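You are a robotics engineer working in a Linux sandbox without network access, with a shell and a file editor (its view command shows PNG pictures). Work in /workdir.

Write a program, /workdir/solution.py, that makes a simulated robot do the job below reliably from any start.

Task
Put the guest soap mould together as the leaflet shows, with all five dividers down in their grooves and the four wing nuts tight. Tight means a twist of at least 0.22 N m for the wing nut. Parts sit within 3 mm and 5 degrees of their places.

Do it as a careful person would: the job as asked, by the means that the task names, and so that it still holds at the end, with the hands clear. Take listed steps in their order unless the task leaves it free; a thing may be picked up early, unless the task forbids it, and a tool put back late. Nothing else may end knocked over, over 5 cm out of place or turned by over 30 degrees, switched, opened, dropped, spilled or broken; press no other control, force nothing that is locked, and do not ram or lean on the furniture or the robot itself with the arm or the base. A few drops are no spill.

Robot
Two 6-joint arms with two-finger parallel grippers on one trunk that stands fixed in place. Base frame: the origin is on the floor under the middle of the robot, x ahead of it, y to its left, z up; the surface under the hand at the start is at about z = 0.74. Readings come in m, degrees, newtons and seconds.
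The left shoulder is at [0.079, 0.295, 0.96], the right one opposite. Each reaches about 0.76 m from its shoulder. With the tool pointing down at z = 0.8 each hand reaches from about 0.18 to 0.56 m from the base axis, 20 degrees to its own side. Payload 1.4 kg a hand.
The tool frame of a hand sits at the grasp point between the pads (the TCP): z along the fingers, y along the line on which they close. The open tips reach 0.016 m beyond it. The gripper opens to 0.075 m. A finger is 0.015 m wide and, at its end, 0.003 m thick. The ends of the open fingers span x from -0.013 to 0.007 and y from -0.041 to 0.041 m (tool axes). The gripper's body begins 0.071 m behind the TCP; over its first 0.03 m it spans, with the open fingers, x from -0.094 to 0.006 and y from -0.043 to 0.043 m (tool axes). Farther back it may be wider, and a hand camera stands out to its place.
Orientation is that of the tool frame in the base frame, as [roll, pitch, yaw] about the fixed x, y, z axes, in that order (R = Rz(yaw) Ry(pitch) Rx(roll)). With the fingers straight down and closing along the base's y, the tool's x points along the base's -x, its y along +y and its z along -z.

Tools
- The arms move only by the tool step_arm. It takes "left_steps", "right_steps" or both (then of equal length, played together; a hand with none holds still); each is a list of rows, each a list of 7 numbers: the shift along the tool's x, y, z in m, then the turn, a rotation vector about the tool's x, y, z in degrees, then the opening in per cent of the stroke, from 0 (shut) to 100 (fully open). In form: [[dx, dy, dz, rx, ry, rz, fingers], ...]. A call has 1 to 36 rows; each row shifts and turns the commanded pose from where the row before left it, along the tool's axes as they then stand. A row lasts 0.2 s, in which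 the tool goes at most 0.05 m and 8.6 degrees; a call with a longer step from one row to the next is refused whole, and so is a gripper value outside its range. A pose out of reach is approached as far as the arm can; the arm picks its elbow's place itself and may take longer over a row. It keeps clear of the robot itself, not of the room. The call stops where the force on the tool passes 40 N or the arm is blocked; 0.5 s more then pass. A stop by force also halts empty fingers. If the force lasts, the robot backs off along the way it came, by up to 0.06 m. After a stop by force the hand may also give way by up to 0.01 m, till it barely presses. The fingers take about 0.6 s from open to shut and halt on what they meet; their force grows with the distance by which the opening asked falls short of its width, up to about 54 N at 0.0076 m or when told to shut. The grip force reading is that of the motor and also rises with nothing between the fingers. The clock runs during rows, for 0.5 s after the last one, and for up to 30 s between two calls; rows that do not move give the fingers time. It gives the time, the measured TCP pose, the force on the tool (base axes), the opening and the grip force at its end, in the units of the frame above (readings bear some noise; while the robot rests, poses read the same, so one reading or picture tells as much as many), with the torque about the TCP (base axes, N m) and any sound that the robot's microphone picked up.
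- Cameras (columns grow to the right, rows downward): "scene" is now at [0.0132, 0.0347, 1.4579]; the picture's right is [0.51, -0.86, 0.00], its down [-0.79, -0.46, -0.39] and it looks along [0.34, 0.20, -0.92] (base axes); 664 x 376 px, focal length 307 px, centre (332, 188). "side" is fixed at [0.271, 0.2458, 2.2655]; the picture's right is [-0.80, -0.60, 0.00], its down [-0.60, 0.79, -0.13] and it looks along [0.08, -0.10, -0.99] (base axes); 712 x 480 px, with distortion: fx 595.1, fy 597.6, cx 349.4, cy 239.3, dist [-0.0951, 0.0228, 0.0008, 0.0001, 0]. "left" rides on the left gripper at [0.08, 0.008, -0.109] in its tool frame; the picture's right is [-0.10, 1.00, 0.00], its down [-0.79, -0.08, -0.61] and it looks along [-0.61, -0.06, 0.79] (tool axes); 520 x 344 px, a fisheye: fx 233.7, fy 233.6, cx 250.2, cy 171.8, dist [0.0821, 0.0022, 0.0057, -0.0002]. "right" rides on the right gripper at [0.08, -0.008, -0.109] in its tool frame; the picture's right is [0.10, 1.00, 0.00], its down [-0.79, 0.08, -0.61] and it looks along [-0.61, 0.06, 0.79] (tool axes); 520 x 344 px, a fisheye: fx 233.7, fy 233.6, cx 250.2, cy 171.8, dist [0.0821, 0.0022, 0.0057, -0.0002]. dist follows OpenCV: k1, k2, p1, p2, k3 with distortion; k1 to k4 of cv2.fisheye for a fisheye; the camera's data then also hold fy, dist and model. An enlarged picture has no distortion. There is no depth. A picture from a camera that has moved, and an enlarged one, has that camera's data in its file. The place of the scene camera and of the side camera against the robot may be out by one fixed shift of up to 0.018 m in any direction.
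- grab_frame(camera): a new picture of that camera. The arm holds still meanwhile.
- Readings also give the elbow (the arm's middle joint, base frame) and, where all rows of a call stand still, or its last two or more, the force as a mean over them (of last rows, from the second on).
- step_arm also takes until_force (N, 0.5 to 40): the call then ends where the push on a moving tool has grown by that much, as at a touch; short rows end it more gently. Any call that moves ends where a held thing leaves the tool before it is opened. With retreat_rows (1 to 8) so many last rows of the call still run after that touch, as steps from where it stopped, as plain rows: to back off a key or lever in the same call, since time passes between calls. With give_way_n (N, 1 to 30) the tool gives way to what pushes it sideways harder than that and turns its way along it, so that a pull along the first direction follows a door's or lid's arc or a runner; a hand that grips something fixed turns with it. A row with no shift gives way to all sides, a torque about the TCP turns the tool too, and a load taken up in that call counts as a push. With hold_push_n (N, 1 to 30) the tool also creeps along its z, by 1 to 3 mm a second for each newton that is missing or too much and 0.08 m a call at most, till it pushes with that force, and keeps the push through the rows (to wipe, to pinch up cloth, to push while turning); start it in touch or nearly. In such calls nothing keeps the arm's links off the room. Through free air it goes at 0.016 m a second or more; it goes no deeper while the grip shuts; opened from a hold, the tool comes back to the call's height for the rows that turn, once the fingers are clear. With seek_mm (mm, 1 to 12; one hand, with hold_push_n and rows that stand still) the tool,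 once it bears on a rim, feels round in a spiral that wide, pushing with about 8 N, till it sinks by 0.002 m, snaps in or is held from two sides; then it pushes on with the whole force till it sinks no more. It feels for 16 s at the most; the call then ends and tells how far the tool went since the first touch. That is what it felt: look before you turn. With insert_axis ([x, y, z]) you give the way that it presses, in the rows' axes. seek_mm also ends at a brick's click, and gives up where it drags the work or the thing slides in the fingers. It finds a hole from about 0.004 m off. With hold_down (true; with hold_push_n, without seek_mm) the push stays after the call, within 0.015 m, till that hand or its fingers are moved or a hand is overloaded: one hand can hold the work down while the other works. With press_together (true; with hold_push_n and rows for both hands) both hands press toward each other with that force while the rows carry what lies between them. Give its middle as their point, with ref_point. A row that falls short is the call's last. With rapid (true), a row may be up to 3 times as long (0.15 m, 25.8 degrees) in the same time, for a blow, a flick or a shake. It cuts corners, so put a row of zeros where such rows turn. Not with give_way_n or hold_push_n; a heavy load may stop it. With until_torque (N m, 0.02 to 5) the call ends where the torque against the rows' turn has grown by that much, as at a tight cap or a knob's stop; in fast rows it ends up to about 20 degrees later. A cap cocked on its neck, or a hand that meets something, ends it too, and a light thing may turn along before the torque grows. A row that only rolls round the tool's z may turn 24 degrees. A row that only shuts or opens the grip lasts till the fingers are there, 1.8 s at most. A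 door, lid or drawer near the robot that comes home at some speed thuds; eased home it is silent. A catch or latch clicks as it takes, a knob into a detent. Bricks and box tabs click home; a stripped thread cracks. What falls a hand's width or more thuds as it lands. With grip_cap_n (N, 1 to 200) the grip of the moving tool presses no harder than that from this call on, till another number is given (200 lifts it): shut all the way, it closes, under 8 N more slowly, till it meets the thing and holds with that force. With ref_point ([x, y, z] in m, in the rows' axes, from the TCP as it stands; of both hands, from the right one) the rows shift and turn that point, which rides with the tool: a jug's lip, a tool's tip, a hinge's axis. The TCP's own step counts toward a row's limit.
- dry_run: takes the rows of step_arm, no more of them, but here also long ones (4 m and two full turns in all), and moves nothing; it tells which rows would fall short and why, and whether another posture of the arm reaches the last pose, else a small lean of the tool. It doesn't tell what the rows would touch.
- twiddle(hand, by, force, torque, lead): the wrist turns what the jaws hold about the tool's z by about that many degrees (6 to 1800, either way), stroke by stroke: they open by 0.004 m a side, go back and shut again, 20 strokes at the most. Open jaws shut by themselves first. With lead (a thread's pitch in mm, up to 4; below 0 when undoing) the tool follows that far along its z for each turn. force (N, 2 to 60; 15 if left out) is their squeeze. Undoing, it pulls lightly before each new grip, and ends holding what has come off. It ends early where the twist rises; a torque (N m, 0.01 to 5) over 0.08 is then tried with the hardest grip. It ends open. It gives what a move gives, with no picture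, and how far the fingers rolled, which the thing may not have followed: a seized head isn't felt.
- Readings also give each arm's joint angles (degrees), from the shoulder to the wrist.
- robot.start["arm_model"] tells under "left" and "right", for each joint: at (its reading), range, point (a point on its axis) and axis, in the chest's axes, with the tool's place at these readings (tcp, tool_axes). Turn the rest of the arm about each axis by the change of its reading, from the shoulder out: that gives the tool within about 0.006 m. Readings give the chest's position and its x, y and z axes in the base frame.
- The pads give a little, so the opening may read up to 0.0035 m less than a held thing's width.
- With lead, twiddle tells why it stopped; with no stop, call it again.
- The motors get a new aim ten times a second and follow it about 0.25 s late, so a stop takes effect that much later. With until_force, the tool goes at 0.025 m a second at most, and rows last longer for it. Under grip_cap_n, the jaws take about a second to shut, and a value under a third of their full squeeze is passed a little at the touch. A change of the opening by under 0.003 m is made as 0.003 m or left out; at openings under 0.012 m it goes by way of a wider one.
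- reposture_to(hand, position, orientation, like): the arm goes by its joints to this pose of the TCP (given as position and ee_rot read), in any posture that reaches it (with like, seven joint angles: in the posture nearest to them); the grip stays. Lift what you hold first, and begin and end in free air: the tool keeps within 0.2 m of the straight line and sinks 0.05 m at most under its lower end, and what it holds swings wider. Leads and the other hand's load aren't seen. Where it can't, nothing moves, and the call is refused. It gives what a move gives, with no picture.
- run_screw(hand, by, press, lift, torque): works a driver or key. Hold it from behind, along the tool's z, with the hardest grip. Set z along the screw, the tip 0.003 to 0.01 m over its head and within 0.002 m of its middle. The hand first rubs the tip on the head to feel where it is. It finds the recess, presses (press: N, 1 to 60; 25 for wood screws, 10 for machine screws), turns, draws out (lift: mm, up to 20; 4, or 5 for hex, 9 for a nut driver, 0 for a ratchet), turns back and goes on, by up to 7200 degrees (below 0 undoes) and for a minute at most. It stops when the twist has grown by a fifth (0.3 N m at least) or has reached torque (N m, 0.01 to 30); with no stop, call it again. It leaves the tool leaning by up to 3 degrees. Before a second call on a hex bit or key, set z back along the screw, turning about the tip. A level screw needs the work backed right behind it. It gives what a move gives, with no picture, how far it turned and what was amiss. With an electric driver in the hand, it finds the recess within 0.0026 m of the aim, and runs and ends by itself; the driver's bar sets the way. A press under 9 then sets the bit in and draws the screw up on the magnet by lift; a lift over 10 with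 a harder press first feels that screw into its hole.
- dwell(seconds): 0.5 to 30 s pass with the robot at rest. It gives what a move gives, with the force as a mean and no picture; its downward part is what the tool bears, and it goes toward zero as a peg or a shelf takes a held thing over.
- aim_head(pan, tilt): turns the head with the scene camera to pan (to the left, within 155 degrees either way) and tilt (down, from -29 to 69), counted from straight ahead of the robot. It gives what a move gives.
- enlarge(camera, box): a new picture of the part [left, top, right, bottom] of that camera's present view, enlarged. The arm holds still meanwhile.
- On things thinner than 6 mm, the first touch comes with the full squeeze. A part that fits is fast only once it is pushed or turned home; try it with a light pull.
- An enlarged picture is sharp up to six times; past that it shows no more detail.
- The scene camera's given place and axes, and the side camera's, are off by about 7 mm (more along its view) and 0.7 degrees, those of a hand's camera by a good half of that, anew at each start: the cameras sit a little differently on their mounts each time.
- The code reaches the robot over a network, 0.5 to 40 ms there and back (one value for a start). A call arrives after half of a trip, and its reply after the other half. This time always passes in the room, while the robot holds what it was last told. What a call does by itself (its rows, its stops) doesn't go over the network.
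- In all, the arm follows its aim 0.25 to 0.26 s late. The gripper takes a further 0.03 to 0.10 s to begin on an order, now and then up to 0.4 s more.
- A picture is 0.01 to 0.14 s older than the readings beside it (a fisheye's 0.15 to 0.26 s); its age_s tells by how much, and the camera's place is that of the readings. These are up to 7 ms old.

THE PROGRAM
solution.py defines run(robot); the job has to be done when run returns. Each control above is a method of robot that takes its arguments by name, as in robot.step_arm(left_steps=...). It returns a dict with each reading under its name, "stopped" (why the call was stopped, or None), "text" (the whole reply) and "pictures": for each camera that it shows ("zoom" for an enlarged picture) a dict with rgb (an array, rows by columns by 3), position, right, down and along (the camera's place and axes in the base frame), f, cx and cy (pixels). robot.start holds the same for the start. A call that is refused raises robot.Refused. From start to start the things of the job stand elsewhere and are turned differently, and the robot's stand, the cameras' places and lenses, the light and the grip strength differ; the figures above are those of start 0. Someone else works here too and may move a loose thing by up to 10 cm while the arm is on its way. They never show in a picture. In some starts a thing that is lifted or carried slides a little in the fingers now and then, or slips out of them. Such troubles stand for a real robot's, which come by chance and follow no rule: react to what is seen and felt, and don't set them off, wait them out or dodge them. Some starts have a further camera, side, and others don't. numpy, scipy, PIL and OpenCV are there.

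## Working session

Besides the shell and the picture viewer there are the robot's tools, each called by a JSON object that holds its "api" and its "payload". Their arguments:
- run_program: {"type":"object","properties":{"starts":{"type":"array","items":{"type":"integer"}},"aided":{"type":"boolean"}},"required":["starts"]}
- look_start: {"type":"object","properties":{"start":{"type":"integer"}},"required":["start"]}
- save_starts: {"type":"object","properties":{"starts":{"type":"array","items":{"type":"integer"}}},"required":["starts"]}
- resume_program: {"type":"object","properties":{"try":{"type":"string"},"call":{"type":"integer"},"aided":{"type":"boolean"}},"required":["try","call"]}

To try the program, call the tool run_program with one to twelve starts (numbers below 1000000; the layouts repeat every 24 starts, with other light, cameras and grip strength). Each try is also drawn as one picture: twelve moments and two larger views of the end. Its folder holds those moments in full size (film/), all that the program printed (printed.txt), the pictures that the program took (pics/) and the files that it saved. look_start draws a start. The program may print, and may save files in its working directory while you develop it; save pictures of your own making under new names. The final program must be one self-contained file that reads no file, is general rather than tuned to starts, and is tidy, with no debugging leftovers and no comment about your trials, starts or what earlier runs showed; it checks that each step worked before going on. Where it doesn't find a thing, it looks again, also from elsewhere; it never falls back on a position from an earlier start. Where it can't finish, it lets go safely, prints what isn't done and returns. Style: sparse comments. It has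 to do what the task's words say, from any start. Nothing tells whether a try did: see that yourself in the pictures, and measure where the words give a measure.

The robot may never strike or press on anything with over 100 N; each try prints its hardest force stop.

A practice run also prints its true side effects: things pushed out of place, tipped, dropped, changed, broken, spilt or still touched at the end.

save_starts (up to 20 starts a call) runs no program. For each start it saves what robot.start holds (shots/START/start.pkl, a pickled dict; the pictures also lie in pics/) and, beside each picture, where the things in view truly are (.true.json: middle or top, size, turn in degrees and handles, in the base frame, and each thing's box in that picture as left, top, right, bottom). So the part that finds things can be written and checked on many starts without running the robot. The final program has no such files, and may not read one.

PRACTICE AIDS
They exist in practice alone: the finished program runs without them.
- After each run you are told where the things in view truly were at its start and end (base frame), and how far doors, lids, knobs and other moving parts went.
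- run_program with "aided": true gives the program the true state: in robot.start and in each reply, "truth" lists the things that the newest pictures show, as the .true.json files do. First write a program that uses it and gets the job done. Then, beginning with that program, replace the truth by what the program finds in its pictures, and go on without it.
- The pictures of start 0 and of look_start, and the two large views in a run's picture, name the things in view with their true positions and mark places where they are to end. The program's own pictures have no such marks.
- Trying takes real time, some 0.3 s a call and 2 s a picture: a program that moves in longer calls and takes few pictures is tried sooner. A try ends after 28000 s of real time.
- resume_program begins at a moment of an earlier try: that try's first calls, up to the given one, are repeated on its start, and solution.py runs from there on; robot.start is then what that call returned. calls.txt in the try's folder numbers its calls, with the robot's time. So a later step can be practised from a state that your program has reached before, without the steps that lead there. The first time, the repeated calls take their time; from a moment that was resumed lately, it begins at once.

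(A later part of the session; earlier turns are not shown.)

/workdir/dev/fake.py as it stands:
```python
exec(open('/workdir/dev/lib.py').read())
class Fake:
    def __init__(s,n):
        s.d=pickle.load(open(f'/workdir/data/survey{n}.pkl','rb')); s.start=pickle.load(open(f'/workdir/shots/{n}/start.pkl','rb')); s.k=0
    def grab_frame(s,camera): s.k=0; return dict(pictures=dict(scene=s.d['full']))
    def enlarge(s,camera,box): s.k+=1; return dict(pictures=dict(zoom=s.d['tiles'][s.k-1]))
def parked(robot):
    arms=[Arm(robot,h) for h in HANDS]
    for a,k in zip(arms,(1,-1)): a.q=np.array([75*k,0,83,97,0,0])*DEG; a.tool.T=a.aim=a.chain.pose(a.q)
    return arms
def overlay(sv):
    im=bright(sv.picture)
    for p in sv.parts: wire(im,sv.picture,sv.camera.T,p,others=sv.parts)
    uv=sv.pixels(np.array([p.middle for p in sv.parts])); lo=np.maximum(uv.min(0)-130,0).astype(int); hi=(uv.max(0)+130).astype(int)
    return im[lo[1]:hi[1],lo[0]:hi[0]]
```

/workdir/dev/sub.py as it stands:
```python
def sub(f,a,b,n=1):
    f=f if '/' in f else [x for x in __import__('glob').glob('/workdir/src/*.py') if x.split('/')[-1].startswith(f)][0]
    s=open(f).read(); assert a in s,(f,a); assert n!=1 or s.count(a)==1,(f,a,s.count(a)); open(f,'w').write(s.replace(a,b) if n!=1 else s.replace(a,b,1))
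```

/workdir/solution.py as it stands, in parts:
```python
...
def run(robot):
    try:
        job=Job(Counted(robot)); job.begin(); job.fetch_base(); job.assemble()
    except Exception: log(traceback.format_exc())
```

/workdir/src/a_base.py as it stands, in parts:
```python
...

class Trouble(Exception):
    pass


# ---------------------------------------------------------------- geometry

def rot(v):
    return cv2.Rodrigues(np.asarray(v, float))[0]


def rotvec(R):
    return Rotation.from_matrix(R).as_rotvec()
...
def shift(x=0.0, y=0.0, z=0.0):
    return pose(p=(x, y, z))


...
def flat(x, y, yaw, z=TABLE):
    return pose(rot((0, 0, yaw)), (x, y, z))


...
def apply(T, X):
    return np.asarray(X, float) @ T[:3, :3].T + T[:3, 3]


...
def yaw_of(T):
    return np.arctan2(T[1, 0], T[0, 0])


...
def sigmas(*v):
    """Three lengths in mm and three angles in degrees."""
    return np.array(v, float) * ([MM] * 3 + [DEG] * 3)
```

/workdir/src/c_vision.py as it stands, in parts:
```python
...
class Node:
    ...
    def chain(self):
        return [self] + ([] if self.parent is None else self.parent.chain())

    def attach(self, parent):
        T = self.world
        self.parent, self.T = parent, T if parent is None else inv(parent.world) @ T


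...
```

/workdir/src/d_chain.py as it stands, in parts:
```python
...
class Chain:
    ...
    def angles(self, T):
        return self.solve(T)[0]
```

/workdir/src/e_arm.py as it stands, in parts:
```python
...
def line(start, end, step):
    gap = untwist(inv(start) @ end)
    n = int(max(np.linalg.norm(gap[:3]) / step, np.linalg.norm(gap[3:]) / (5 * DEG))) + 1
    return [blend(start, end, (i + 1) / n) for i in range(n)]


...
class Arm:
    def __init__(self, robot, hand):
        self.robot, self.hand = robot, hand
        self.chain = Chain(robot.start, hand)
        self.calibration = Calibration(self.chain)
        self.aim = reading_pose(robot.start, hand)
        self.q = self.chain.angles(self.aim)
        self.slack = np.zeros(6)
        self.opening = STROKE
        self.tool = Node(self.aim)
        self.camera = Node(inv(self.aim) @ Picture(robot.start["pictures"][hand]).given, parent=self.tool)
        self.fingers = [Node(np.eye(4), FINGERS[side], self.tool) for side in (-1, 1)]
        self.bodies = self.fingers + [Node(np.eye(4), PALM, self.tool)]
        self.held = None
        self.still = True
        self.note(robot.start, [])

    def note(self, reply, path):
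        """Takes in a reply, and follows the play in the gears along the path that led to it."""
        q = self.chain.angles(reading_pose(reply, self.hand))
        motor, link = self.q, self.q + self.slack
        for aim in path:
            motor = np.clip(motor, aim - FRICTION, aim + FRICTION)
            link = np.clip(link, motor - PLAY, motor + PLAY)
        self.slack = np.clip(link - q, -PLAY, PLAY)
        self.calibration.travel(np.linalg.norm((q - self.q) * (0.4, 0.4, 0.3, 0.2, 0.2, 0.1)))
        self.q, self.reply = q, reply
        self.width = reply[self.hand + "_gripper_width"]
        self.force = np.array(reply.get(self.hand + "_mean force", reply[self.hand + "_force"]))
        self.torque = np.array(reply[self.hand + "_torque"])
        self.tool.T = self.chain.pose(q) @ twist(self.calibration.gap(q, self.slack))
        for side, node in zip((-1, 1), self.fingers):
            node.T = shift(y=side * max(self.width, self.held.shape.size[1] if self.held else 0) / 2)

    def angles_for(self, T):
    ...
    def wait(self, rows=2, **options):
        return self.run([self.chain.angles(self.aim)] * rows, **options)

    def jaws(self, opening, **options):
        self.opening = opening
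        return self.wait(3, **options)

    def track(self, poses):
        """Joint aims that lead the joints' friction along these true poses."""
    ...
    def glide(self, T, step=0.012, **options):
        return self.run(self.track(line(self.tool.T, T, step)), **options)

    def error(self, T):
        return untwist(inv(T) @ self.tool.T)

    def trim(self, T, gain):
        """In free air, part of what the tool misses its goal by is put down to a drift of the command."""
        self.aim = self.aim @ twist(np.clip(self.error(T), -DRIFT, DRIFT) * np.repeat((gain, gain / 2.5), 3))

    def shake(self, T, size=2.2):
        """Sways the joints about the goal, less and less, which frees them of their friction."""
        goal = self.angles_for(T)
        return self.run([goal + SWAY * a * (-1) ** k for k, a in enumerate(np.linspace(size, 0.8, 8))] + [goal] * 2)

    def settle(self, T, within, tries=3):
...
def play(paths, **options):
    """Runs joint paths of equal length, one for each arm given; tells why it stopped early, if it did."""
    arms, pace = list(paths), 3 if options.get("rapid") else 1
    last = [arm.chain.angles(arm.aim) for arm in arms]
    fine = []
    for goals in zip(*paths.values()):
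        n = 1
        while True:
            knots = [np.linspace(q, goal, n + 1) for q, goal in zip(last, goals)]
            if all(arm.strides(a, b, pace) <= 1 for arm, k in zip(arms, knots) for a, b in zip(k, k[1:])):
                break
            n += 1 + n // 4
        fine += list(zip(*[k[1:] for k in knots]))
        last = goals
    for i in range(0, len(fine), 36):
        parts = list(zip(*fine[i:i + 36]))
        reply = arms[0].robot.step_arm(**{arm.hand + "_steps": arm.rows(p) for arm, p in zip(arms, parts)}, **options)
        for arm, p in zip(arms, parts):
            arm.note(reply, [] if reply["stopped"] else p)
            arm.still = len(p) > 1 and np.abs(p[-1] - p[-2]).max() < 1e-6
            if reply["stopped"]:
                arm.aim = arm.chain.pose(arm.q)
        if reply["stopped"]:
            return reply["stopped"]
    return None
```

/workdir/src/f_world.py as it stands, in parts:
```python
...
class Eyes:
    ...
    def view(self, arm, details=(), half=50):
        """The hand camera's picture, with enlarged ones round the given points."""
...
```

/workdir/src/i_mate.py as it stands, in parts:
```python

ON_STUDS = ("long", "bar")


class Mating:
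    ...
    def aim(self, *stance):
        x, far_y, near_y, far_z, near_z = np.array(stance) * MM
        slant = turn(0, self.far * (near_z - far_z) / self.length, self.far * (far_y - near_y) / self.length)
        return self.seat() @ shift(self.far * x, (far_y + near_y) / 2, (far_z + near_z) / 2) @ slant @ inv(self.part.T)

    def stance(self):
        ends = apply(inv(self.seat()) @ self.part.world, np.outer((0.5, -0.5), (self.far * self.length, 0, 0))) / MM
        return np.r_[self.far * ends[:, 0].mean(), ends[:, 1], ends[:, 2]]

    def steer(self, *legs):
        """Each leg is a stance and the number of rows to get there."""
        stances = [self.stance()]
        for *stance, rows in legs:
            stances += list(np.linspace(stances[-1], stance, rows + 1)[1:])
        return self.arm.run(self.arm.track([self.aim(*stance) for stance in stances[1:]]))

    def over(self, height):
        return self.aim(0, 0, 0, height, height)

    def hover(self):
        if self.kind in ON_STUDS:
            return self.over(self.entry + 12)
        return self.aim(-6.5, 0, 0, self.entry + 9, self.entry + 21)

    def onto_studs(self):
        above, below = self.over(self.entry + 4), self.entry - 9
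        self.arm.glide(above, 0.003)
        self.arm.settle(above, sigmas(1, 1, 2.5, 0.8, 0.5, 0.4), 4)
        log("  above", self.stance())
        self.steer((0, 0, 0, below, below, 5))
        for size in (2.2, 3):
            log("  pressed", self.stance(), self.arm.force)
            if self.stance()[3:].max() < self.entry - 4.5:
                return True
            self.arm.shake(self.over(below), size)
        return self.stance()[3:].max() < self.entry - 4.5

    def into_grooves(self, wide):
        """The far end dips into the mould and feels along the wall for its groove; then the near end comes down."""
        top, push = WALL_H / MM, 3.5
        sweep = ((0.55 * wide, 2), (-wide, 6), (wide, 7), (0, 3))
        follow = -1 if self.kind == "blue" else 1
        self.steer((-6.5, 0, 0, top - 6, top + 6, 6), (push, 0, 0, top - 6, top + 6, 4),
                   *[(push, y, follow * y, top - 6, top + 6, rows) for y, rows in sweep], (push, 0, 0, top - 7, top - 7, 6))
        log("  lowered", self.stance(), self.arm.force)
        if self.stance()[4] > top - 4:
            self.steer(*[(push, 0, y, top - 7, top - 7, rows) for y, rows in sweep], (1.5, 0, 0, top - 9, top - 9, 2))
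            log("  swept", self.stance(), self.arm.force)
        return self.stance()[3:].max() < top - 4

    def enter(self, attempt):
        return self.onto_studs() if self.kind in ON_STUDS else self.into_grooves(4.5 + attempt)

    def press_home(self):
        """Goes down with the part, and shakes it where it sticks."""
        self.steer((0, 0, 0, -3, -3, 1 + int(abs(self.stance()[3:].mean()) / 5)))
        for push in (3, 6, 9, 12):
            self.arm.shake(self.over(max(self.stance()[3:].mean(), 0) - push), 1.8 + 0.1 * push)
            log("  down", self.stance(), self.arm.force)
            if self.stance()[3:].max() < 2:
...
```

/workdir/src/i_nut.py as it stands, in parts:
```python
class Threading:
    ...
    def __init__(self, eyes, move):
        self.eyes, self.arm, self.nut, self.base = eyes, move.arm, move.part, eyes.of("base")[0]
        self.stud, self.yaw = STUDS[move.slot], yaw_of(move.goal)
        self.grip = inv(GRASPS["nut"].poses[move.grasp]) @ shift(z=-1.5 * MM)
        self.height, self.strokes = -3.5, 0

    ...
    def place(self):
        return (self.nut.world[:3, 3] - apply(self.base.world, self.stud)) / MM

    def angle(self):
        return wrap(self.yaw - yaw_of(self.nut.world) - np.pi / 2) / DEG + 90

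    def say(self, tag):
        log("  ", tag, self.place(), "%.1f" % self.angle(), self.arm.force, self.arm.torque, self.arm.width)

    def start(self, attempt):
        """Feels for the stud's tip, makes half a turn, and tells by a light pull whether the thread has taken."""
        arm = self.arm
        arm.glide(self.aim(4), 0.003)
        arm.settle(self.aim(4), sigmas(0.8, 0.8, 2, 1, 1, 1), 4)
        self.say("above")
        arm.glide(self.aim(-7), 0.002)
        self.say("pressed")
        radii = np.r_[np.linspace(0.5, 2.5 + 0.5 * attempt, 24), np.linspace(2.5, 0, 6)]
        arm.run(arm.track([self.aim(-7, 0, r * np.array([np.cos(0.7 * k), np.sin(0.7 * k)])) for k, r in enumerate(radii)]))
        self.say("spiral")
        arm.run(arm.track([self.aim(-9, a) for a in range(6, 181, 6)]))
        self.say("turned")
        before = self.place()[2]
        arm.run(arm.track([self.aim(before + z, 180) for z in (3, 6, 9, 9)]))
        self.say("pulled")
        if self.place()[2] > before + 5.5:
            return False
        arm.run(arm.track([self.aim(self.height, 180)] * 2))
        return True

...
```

```bash
cd /workdir; sed -n '/MOVE yellow/,$p' runs/027_start4/log.txt | grep -E "lowered|swept|down|placed|MOVE|held" | cut -c1-130; echo; sed -n '/MOVE long/,/MOVE bar>/p' runs/027_start8/log.txt | grep -E "lowered|swept|down|MOVE" | cut -c1-100; grep -E "stroke 1[1-9]|pulled|turned|spiral|pressed" runs/027_start8/log.txt | tail -12 | cut -c1-100
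```

```text
 597  206 MOVE yellow>1 r c0.1 dx14 l-10
 681  228   .    held change [-1.84  0.15  0.07  0.42  0.4   0.04] sd [0.9  0.2  0.9  0.17 0.75 0.18] 0.86/102
 700  229   lowered [ 7.14 -0.76 -0.81 39.43 38.01] [1.4 2.7 0.2]
 712  230   swept [ 5.87 -0.63 -0.84 38.71 36.02] [1.  2.7 1. ]
 723  235   .    held change [-1.68  0.02  0.02  0.1   1.12  0.13] sd [0.62 0.2  0.88 0.17 0.58 0.17] 0.80/97
 739  236   lowered [ 6.14 -1.01 -0.75 37.95 36.75] [3.  3.1 0.7]
 752  238   down [ 3.89 -1.79 -1.42 24.85 22.78] [-0.4  0.4  0.5]
 762  239   down [ 4.08 -2.28 -1.28 24.95 22.86] [-0.8 -0.2  0.4]
 773  240   down [ 4.69 -2.2  -1.92 24.73 21.75] [ 0.8 -0.6  0.8]
 782  241   down [ 8.12 -2.43 -2.55 25.09 20.3 ] [-0.8  0.4  2.5]
 792  246   placed yellow [-0.3  -0.35 -0.25  0.47 -0.23  1.08] (np.float64(0.777027027027027), 115)
 793  246 MOVE yellow>0 r c0.4 dx14 l-18
 834  258   .    held change [ 0.83  0.1   0.13  0.25 -0.52 -0.06] sd [0.45 0.18 0.87 0.16 0.52 0.15] 0.91/127
 854  259   lowered [ 8.58 -1.04 -1.54 40.06 38.31] [2.  3.4 0.5]
 869  260   swept [ 8.06 -1.55 -2.21 39.91 36.55] [3.2 2.7 1. ]
 882  265   .    held change [ 0.2  -0.01  0.09 -0.   -0.3  -0.01] sd [0.46 0.18 0.9  0.16 0.5  0.15] 0.93/129
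 897  266   lowered [ 8.21 -1.98 -2.28 40.57 38.66] [2.1 2.1 0.1]
 909  267   swept [ 8.07 -1.47 -1.96 40.35 37.21] [ 0.4  1.  -0.5]
 923  272   .    held change [ 0.28  0.02  0.08 -0.02 -0.4   0.02] sd [0.46 0.19 0.9  0.16 0.48 0.15] 0.92/129
 941  273   lowered [ 8.48 -1.67 -2.09 40.77 38.93] [3.5 4.6 0.2]
 954  274   swept [ 7.03 -2.06 -2.13 39.73 37.56] [-1.2 -1.6 -0.6]
 970  279   .    held change [ 0.31 -0.01  0.11  0.02 -0.36 -0.02] sd [0.47 0.19 0.89 0.15 0.5  0.15] 0.85/119
 995  280   lowered [ 8.62 -1.55 -2.09 40.7  37.91] [2.5 4.  0. ]
1008  285   .    held change [-0.15  0.02  0.06  0.01 -0.03  0.04] sd [0.45 0.19 0.86 0.15 0.49 0.15] 0.89/124
1029  286   lowered [ 7.33  0.6  -0.64 40.42 37.92] [3.2 4.6 0.8]

 341  125 MOVE long>0 l c0.2 dx18 l-10
 380  142   down [ 0.29 -0.84 -0.11  0.82  0.77] [-0.3 -1.1  1.4]
 389  147 MOVE long RELAY l c3.3 dx0 l-10
 420  160 set down [-0.8  -0.03  0.1   0.09  0.01  0.03]
 423  162 MOVE long>1 l c0.0 dx0 l-10
 471  180   down [0.57 0.61 0.14 1.23 1.05] [0.1 0.2 0.6]
 480  185 MOVE short>1 l c0.0 dx12 l-10
 545  198   lowered [ 1.4   0.09  0.37 34.84 35.99] [ 1.6 -1.1 -0.1]
 561  200   down [0.57 0.74 0.4  1.31 0.58] [1.5 0.4 1.5]
 572  205 MOVE short>0 l c0.2 dx12 l-18
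 641  218   lowered [ 2.03  1.19  0.68 33.16 34.77] [ 0.8 -2.4 -0.3]
 655  220   down [ 0.5   0.   -0.13  0.77  0.39] [-2.   3.1 -0.9]
 666  225 MOVE yellow>1 r c0.3 dx14 l-18
 740  239   lowered [ 1.06 -0.91 -1.14 39.8  41.95] [1.2 0.3 1.9]
 755  240   swept [ 1.73 -0.4  -0.44 35.57 36.47] [-0.8  0.7  0.5]
 768  242   down [ 1.23 -1.6  -1.29  0.17  0.05] [-0.7 -0.1  0.3]
 777  247 MOVE yellow>0 r c0.5 dx26 l-18
 837  260   lowered [ 2.63  0.06 -0.07 38.36 38.54] [ 2.4  3.4 -0.2]
 852  261   swept [ 2.25 -0.54 -0.71 36.88 37.45] [0.6 0.5 0.7]
 865  263   down [ 0.22  0.   -0.14 -0.99 -1.  ] [-1.3  0.1 -0.5]
 874  268 MOVE blue>0 r c1.3 dx0 l-18
 951  282   lowered [ 2.39  0.88  1.17 39.57 40.11] [1.7 1.6 1. ]
 968  283   swept [ 2.52  1.67  1.83 39.89 39.19] [2.1 0.4 1.7]
1014  289   lowered [ 2.69  0.12  0.   39.56 39.86] [4.3 2.  1. ]
1031  290   swept [ 2.27  0.51  0.32 39.05 38.56] [0.8 1.3 1.1]
1069  296   lowered [ 2.5   0.6   0.36 38.54 39.8 ] [2.1 0.8 1.7]
1087  297   swept [ 1.    0.11  0.3  33.41 33.58] [1.3 1.8 0.2]
1101  299   down [ 0.89  0.34  0.32 -0.85 -1.53] [ 0.4  0.4 -0.7]
1111  304 MOVE blue>1 r c1.1 dx0 l-18
1185  317   lowered [ 2.69  0.63  0.74 36.78 36.77] [ 2.   1.6 -0.5]
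1199  319   down [ 0.81  0.51  0.43 -1.6  -1.93] [0.6 0.8 1. ]
1208  324 MOVE blue>2 r c1.6 dx44 l-18
1273  337   lowered [ 3.78 -0.31 -0.34 31.56 32.02] [ 3.6  3.7 -0.4]
1286  339   down [ 1.69  1.63  1.59 -0.04 -0.65] [0.9 0.1 1.5]
1297  344 MOVE bar>1 l c0.0 dx0 l-10
2021  507    pressed [-0.26 -0.21 -3.27] -0.3 [ 0.9 -0.1  0.7] [-0.01  0.02 -0.01] 0.0139
2037  508    spiral [ 0.05  0.21 -5.32] -0.1 [0.9 0.8 1.7] [0.03 0.03 0.  ] 0.0139
2061  509    turned [ 0.63  0.36 -5.57] 179.6 [-2.7 -1.4  0.8] [-0.08 -0.13  0.04] 0.0139
2065  510    pulled [-1.68 -0.05 -4.  ] 179.9 [-1.5 -0.6 -7.1] [-0.03 -0.07  0.01] 0.0139
2411  566    stroke 11 [-0.31  0.11 -9.45] 179.6 [-3.  -1.5 -0.7] [-0.03 -0.05  0.02] 0.0128
2433  570    stroke 12 [-0.83 -0.23 -9.41] 47.5 [-0.9  0.1  0.3] [-0.01 -0.02 -0.07] 0.0128
2558  607    pressed [ 0.91  1.05 -2.96] -0.1 [-0.5 -1.1  2.9] [ 0.02  0.01 -0.01] 0.0139
2581  608    spiral [ 0.01 -0.41 -4.68] -0.0 [-0.5  0.  -0.6] [-0.01 -0.04  0.  ] 0.0139
2601  609    turned [-1.04  0.11 -5.54] 179.7 [-2.9  0.7 -0.2] [0.08 0.13 0.07] 0.0139
2604  610    pulled [-3.68  1.16 -2.16] 180.2 [-2.4  0.  -6.5] [ 0.02 -0.11  0.02] 0.0139
2891  665    stroke 11 [-0.34  0.66 -9.17] 179.9 [-3.4  0.7  0.6] [ 0.04 -0.05  0.01] 0.0128
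2907  669    stroke 12 [-0.44  0.42 -9.65] 48.3 [-1.2  0.4 -1.1] [-0.03  0.04 -0.07] 0.0128
```

```bash
cd /workdir
python3 - <<'E'
exec(open('/workdir/dev/sub.py').read())
# ---- exceptions
sub('a_b','''class Trouble(Exception):
    pass
''','''class Trouble(Exception):
    pass


class Lost(Trouble):
    """A part is not where it was believed to be."""


class Stuck(Trouble):
    """No move is known that would bring the job further."""
''')
sub('e_a','''        self.held = None
        self.still = True
''','''        self.held, self.grasped = None, 0.0
        self.still = True
''')
sub('e_a','''            node.T = shift(y=side * max(self.width, self.held.shape.size[1] if self.held else 0) / 2)
''','''            node.T = shift(y=side * (self.width + (1.0 * MM if self.held else 0)) / 2)
''')
sub('e_a','''    def jaws(self, opening, **options):
        self.opening = opening
        return self.wait(3, **options)
''','''    def jaws(self, opening):
        self.opening = opening
        return self.wait(3)
''')
sub('e_a','''    """Runs joint paths of equal length, one for each arm given; tells why it stopped early, if it did."""''','''    """Runs joint paths of equal length, one for each arm given; tells whether a torque limit ended them."""''')
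sub('e_a','''        if reply["stopped"]:
            return reply["stopped"]
    return None
''','''        why = reply["stopped"] or ""
        for arm in arms:
            if arm.held and ("left the tool" in why or arm.width < 0.4 * arm.grasped):
                part, arm.held = arm.held, None
                part.attach(None)
                raise Lost(f"the {part.shape.name} slipped out", part)
        if "torque grew" in why:
            return True
        if why:
            raise Trouble(why)
    return False
''')
# ---- mating
s=open('src/i_mate.py').read()
a=s.index('    def hover(self):')
s=s[:a]+'''    def hover(self):
        if self.kind in ON_STUDS:
            return self.over(self.entry + 12)
        return self.aim(-BACK, 0, 0, self.entry + 9, self.entry + 21)

    def onto_studs(self):
        above, below = self.over(self.entry + 4), self.entry - 9
        self.arm.glide(above, 0.003)
        self.arm.settle(above, sigmas(1, 1, 2.5, 0.8, 0.5, 0.4), 4)
        log("  above", self.stance())
        self.steer((0, 0, 0, below, below, 5))
        for size in (2.2, 3):
            log("  pressed", self.stance(), self.arm.force)
            if self.stance()[3:].max() < self.entry - 4.5:
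                return True
            self.arm.shake(self.over(below), size)
        return self.stance()[3:].max() < self.entry - 4.5

    def into_grooves(self, attempt):
        """The far end dips into the mould and feels along the wall for its groove; then the near end comes down."""
        top, push, wide = WALL_H / MM, 3.5, 4.5 + 0.7 * attempt
        low, high = top - 7 - attempt % 3, top + 6
        sweep = ((0.55 * wide, 2), (-wide, 6), (wide, 7), (0, 3))
        follow = -1 if self.kind == "blue" else 1
        self.steer((-BACK - attempt, 0, 0, low, high, 6))
        log("  dipped", self.stance(), self.arm.force)
        self.steer((push, 0, 0, low, high, 5), *[(push, y, follow * y, low, high, rows) for y, rows in sweep], (push, 0, 0, low, top - 7, 6))
        log("  lowered", self.stance(), self.arm.force)
        if self.stance()[4] > top - 4.5:
            self.steer(*[(push, 0, y, low, top - 7, rows) for y, rows in sweep], (1.5, 0, 0, top - 9, top - 9, 2))
            log("  swept", self.stance(), self.arm.force)
        return self.stance()[3:].max() < top - 3.5

    def enter(self, attempt):
        return (self.onto_studs() if self.kind in ON_STUDS else self.into_grooves(attempt)) and self.press_home()

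    def press_home(self):
        """Goes down in stages, so that a jam is felt before it is forced, and shakes the part where it sticks."""
        height, stage, jams = self.stance()[3:].mean(), 11, 0
        while jams < 3:
            goal = max(height - stage, -3)
            self.steer((0, 0, 0, goal, goal, 1 + int((height - goal) / 5)))
            if goal < 0 or self.stance()[3:].mean() > goal + 4.5:
                self.arm.shake(self.over(goal - 2 * jams * (goal < 0)), 2.1 + 0.3 * jams)
            height = self.stance()[3:].mean()
            log("  down", self.stance(), self.arm.force)
            if self.stance()[3:].max() < 2:
                break
            jams, stage = (jams + 1, 11) if height > goal + 4.5 else (jams, 16)
        self.arm.run([self.arm.q] * 2)
        return height < 7

    def near_end(self):
        return [apply(self.part.world, (-self.far * min(self.length / 2 - 0.01, 0.08), 0, 0))]
'''
s=s.replace('ON_STUDS = ("long", "bar")\n','ON_STUDS = ("long", "bar")\nBACK = 10.5\n')
open('src/i_mate.py','w').write(s)
# ---- threading
s=open('src/i_nut.py').read()
a=s.index('    def start(self, attempt):')
s=s[:a].replace('self.height, self.strokes = -3.5, 0','self.height = -4.5')+'''    def sweep(self, z, start, end, step, grip=None):
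        return self.arm.track([self.aim(z, a, grip=grip) for a in np.linspace(start, end, 2 + int(abs(end - start) / step))[1:]])

    def start(self, attempt):
        """Feels for the stud's tip, makes half a turn, and tells by a light pull whether the thread has taken."""
        arm, press = self.arm, -7 - attempt % 3
        arm.glide(self.aim(4), 0.003)
        arm.settle(self.aim(4), sigmas(0.8, 0.8, 2, 1, 1, 1), 4)
        self.say("above")
        radii = np.r_[np.linspace(0.5, 2.5 + 0.6 * attempt, 18 + 4 * attempt), np.linspace(2, 0, 4)]
        spiral = [self.aim(press, 0, r * np.array([np.cos(0.8 * k), np.sin(0.8 * k)])) for k, r in enumerate(radii)]
        arm.run(arm.track(line(arm.tool.T, self.aim(press), 0.002) + spiral))
        self.say("spiral")
        arm.run(self.sweep(press - 2, 0, 180, 7.8))
        self.say("turned")
        before = self.place()[2]
        arm.run(arm.track([self.aim(before + z, 180) for z in (3, 7, 7)]))
        self.say("pulled")
        taken = self.place()[2] < before + 4.5
        arm.run(arm.track([self.aim(self.height, 180)] * 2) if taken else self.sweep(0, 180, 0, 7.8))
        return taken

    def release(self):
        nut, arm = self.nut, self.arm
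        self.height = max(self.height - 0.5, -ENTRY["nut"] / MM)
        arm.held, arm.opening = None, 0.054
        nut.attach(self.base)
        nut.nominal = nut.T = flat(*self.stud[:2], yaw_of(nut.T) + np.pi, STUD_TOP + self.height * MM)

    def swing_back(self, look):
        arm = self.arm
        self.release()
        start = self.angle()
        arm.run([arm.chain.angles(arm.aim)] + self.sweep(self.height, start + 180, start, 23, self.grip), rapid=True)
        arm.trim(self.aim(self.height, start, grip=self.grip), 0.3)
        if look:
            self.eyes.fit(arm, self.eyes.view(arm))
        e = arm.error(self.aim(self.height, start, grip=self.grip))
        arm.settle(self.aim(self.height, start, grip=self.grip), sigmas(2.5, 2.5, 2, 2.5, 2.5, 4), 2)
        log("   back", e / U)

    def stroke(self):
        """Grips the hub and turns it on by half a turn, slowly once the bar is near; tells whether it came tight."""
        arm, nut, z = self.arm, self.nut, self.height - 0.5
        nut.attach(arm.tool)
        nut.T[1, 3] = 0
        arm.held, arm.opening = nut, 0
        free = z > -9.8
        path = [arm.chain.angles(arm.aim)] + self.sweep(z, self.angle(), 180, 23 if free else 7.8)
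        stopped = arm.run(path, until_torque=0.33, rapid=free)
        self.say("stroke")
        while stopped:
            start = self.angle()
            for extra in range(4, 25, 4):
                arm.run(arm.track([self.aim(z, start + extra)] * 3))
                self.say("  extra %d" % extra)
                if arm.torque[2] > self.TIGHT:
                    arm.run([arm.q] * 2)
                    return True
            stopped = self.angle() < 170 and arm.run(self.sweep(z, self.angle(), 180, 7.8), until_torque=0.33)
        return False
'''
open('src/i_nut.py','w').write(s)
E
sed -n 1,12p dev/t7.py; tail -22 dev/t7.py | cut -c1-220
```

```text
exec(open('/workdir/dev/fake.py').read())
ims=[];hs=[];N=list(map(int,sys.argv[1:])) or range(24)
for n in N:
    r=Fake(n); eyes=Eyes(r,parked(r)); sv=Survey(eyes); t=time.time(); sv.run(); t=time.time()-t
    E=[];miss=[]
    for th in truth(n):
        k=KEY[th['name']]; c=[p for p in eyes.of(k) if np.linalg.norm(p.middle[:2]-th['centre'][:2])<0.03]
        if not c: miss.append(k); continue
        p=min(c,key=lambda p:np.linalg.norm(p.middle[:2]-th['centre'][:2])); E.append((k,*((p.middle[:2]-th['centre'][:2])/MM),wrap(yaw_of(p.world)-th['yaw']*DEG,2*np.pi if k in WALLS else np.pi)/DEG))
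    e=np.array([x[1:] for x in E]); m=np.median(e,0); d=e-m
    print(n,'%.1fs'%t,'n',len(eyes.parts),'miss',miss,'off',m,'bad',[(x[0],*np.round(v).astype(int).tolist()) for x,v in zip(E,d) if max(abs(v[:2]))>5 or abs(v[2])>(12 if x[0]=='nut' else 2.5)],'cam',(untwist(sv.camera.T@inv(sv.picture.given))/U)[3:5],'%.0f'%((sv.camera.T-sv.picture.given)[2,3]/MM),flush=True)
    ims.append(overlay(sv)); h=np.clip((sv.clutter-TABLE)/0.2,0,1)**0.5*255; hs.append(np.dstack([h,sv.table*80+h*0.5,h*0])[::-1,::-1].astype(np.uint8))
exec(open('/workdir/dev/fake.py').read())
ims=[];hs=[];N=list(map(int,sys.argv[1:])) or range(24)
for n in N:
    r=Fake(n); eyes=Eyes(r,parked(r)); sv=Survey(eyes); t=time.time(); sv.run(); t=time.time()-t
    E=[];miss=[]
    for th in truth(n):
        k=KEY[th['name']]; c=[p for p in eyes.of(k) if np.linalg.norm(p.middle[:2]-th['centre'][:2])<0.03]
        if not c: miss.append(k); continue
        p=min(c,key=lambda p:np.linalg.norm(p.middle[:2]-th['centre'][:2])); E.append((k,*((p.middle[:2]-th['centre'][:2])/MM),wrap(yaw_of(p.world)-th['yaw']*DEG,2*np.pi if k in WALLS else np.pi)/DEG))
    e=np.array([x[1:] for x in E]); m=np.median(e,0); d=e-m
    print(n,'%.1fs'%t,'n',len(eyes.parts),'miss',miss,'off',m,'bad',[(x[0],*np.round(v).astype(int).tolist()) for x,v in zip(E,d) if max(abs(v[:2]))>5 or abs(v[2])>(12 if x[0]=='nut' else 2.5)],'cam',(untwist(sv.camera.T
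    ims.append(overlay(sv)); h=np.clip((sv.clutter-TABLE)/0.2,0,1)**0.5*255; hs.append(np.dstack([h,sv.table*80+h*0.5,h*0])[::-1,::-1].astype(np.uint8))
    pickle.dump(([(p.kind,p.world) for p in eyes.parts],sv.clutter,sv.table),open(f'/workdir/data/found{n}.pkl','wb'))
mosaic(ims[:6],'/workdir/pics/a.png',cols=2,size=(900,560),tags=list(N)); mosaic(hs,'/workdir/pics/b.png',cols=4,size=(375,280),tags=list(N))
```

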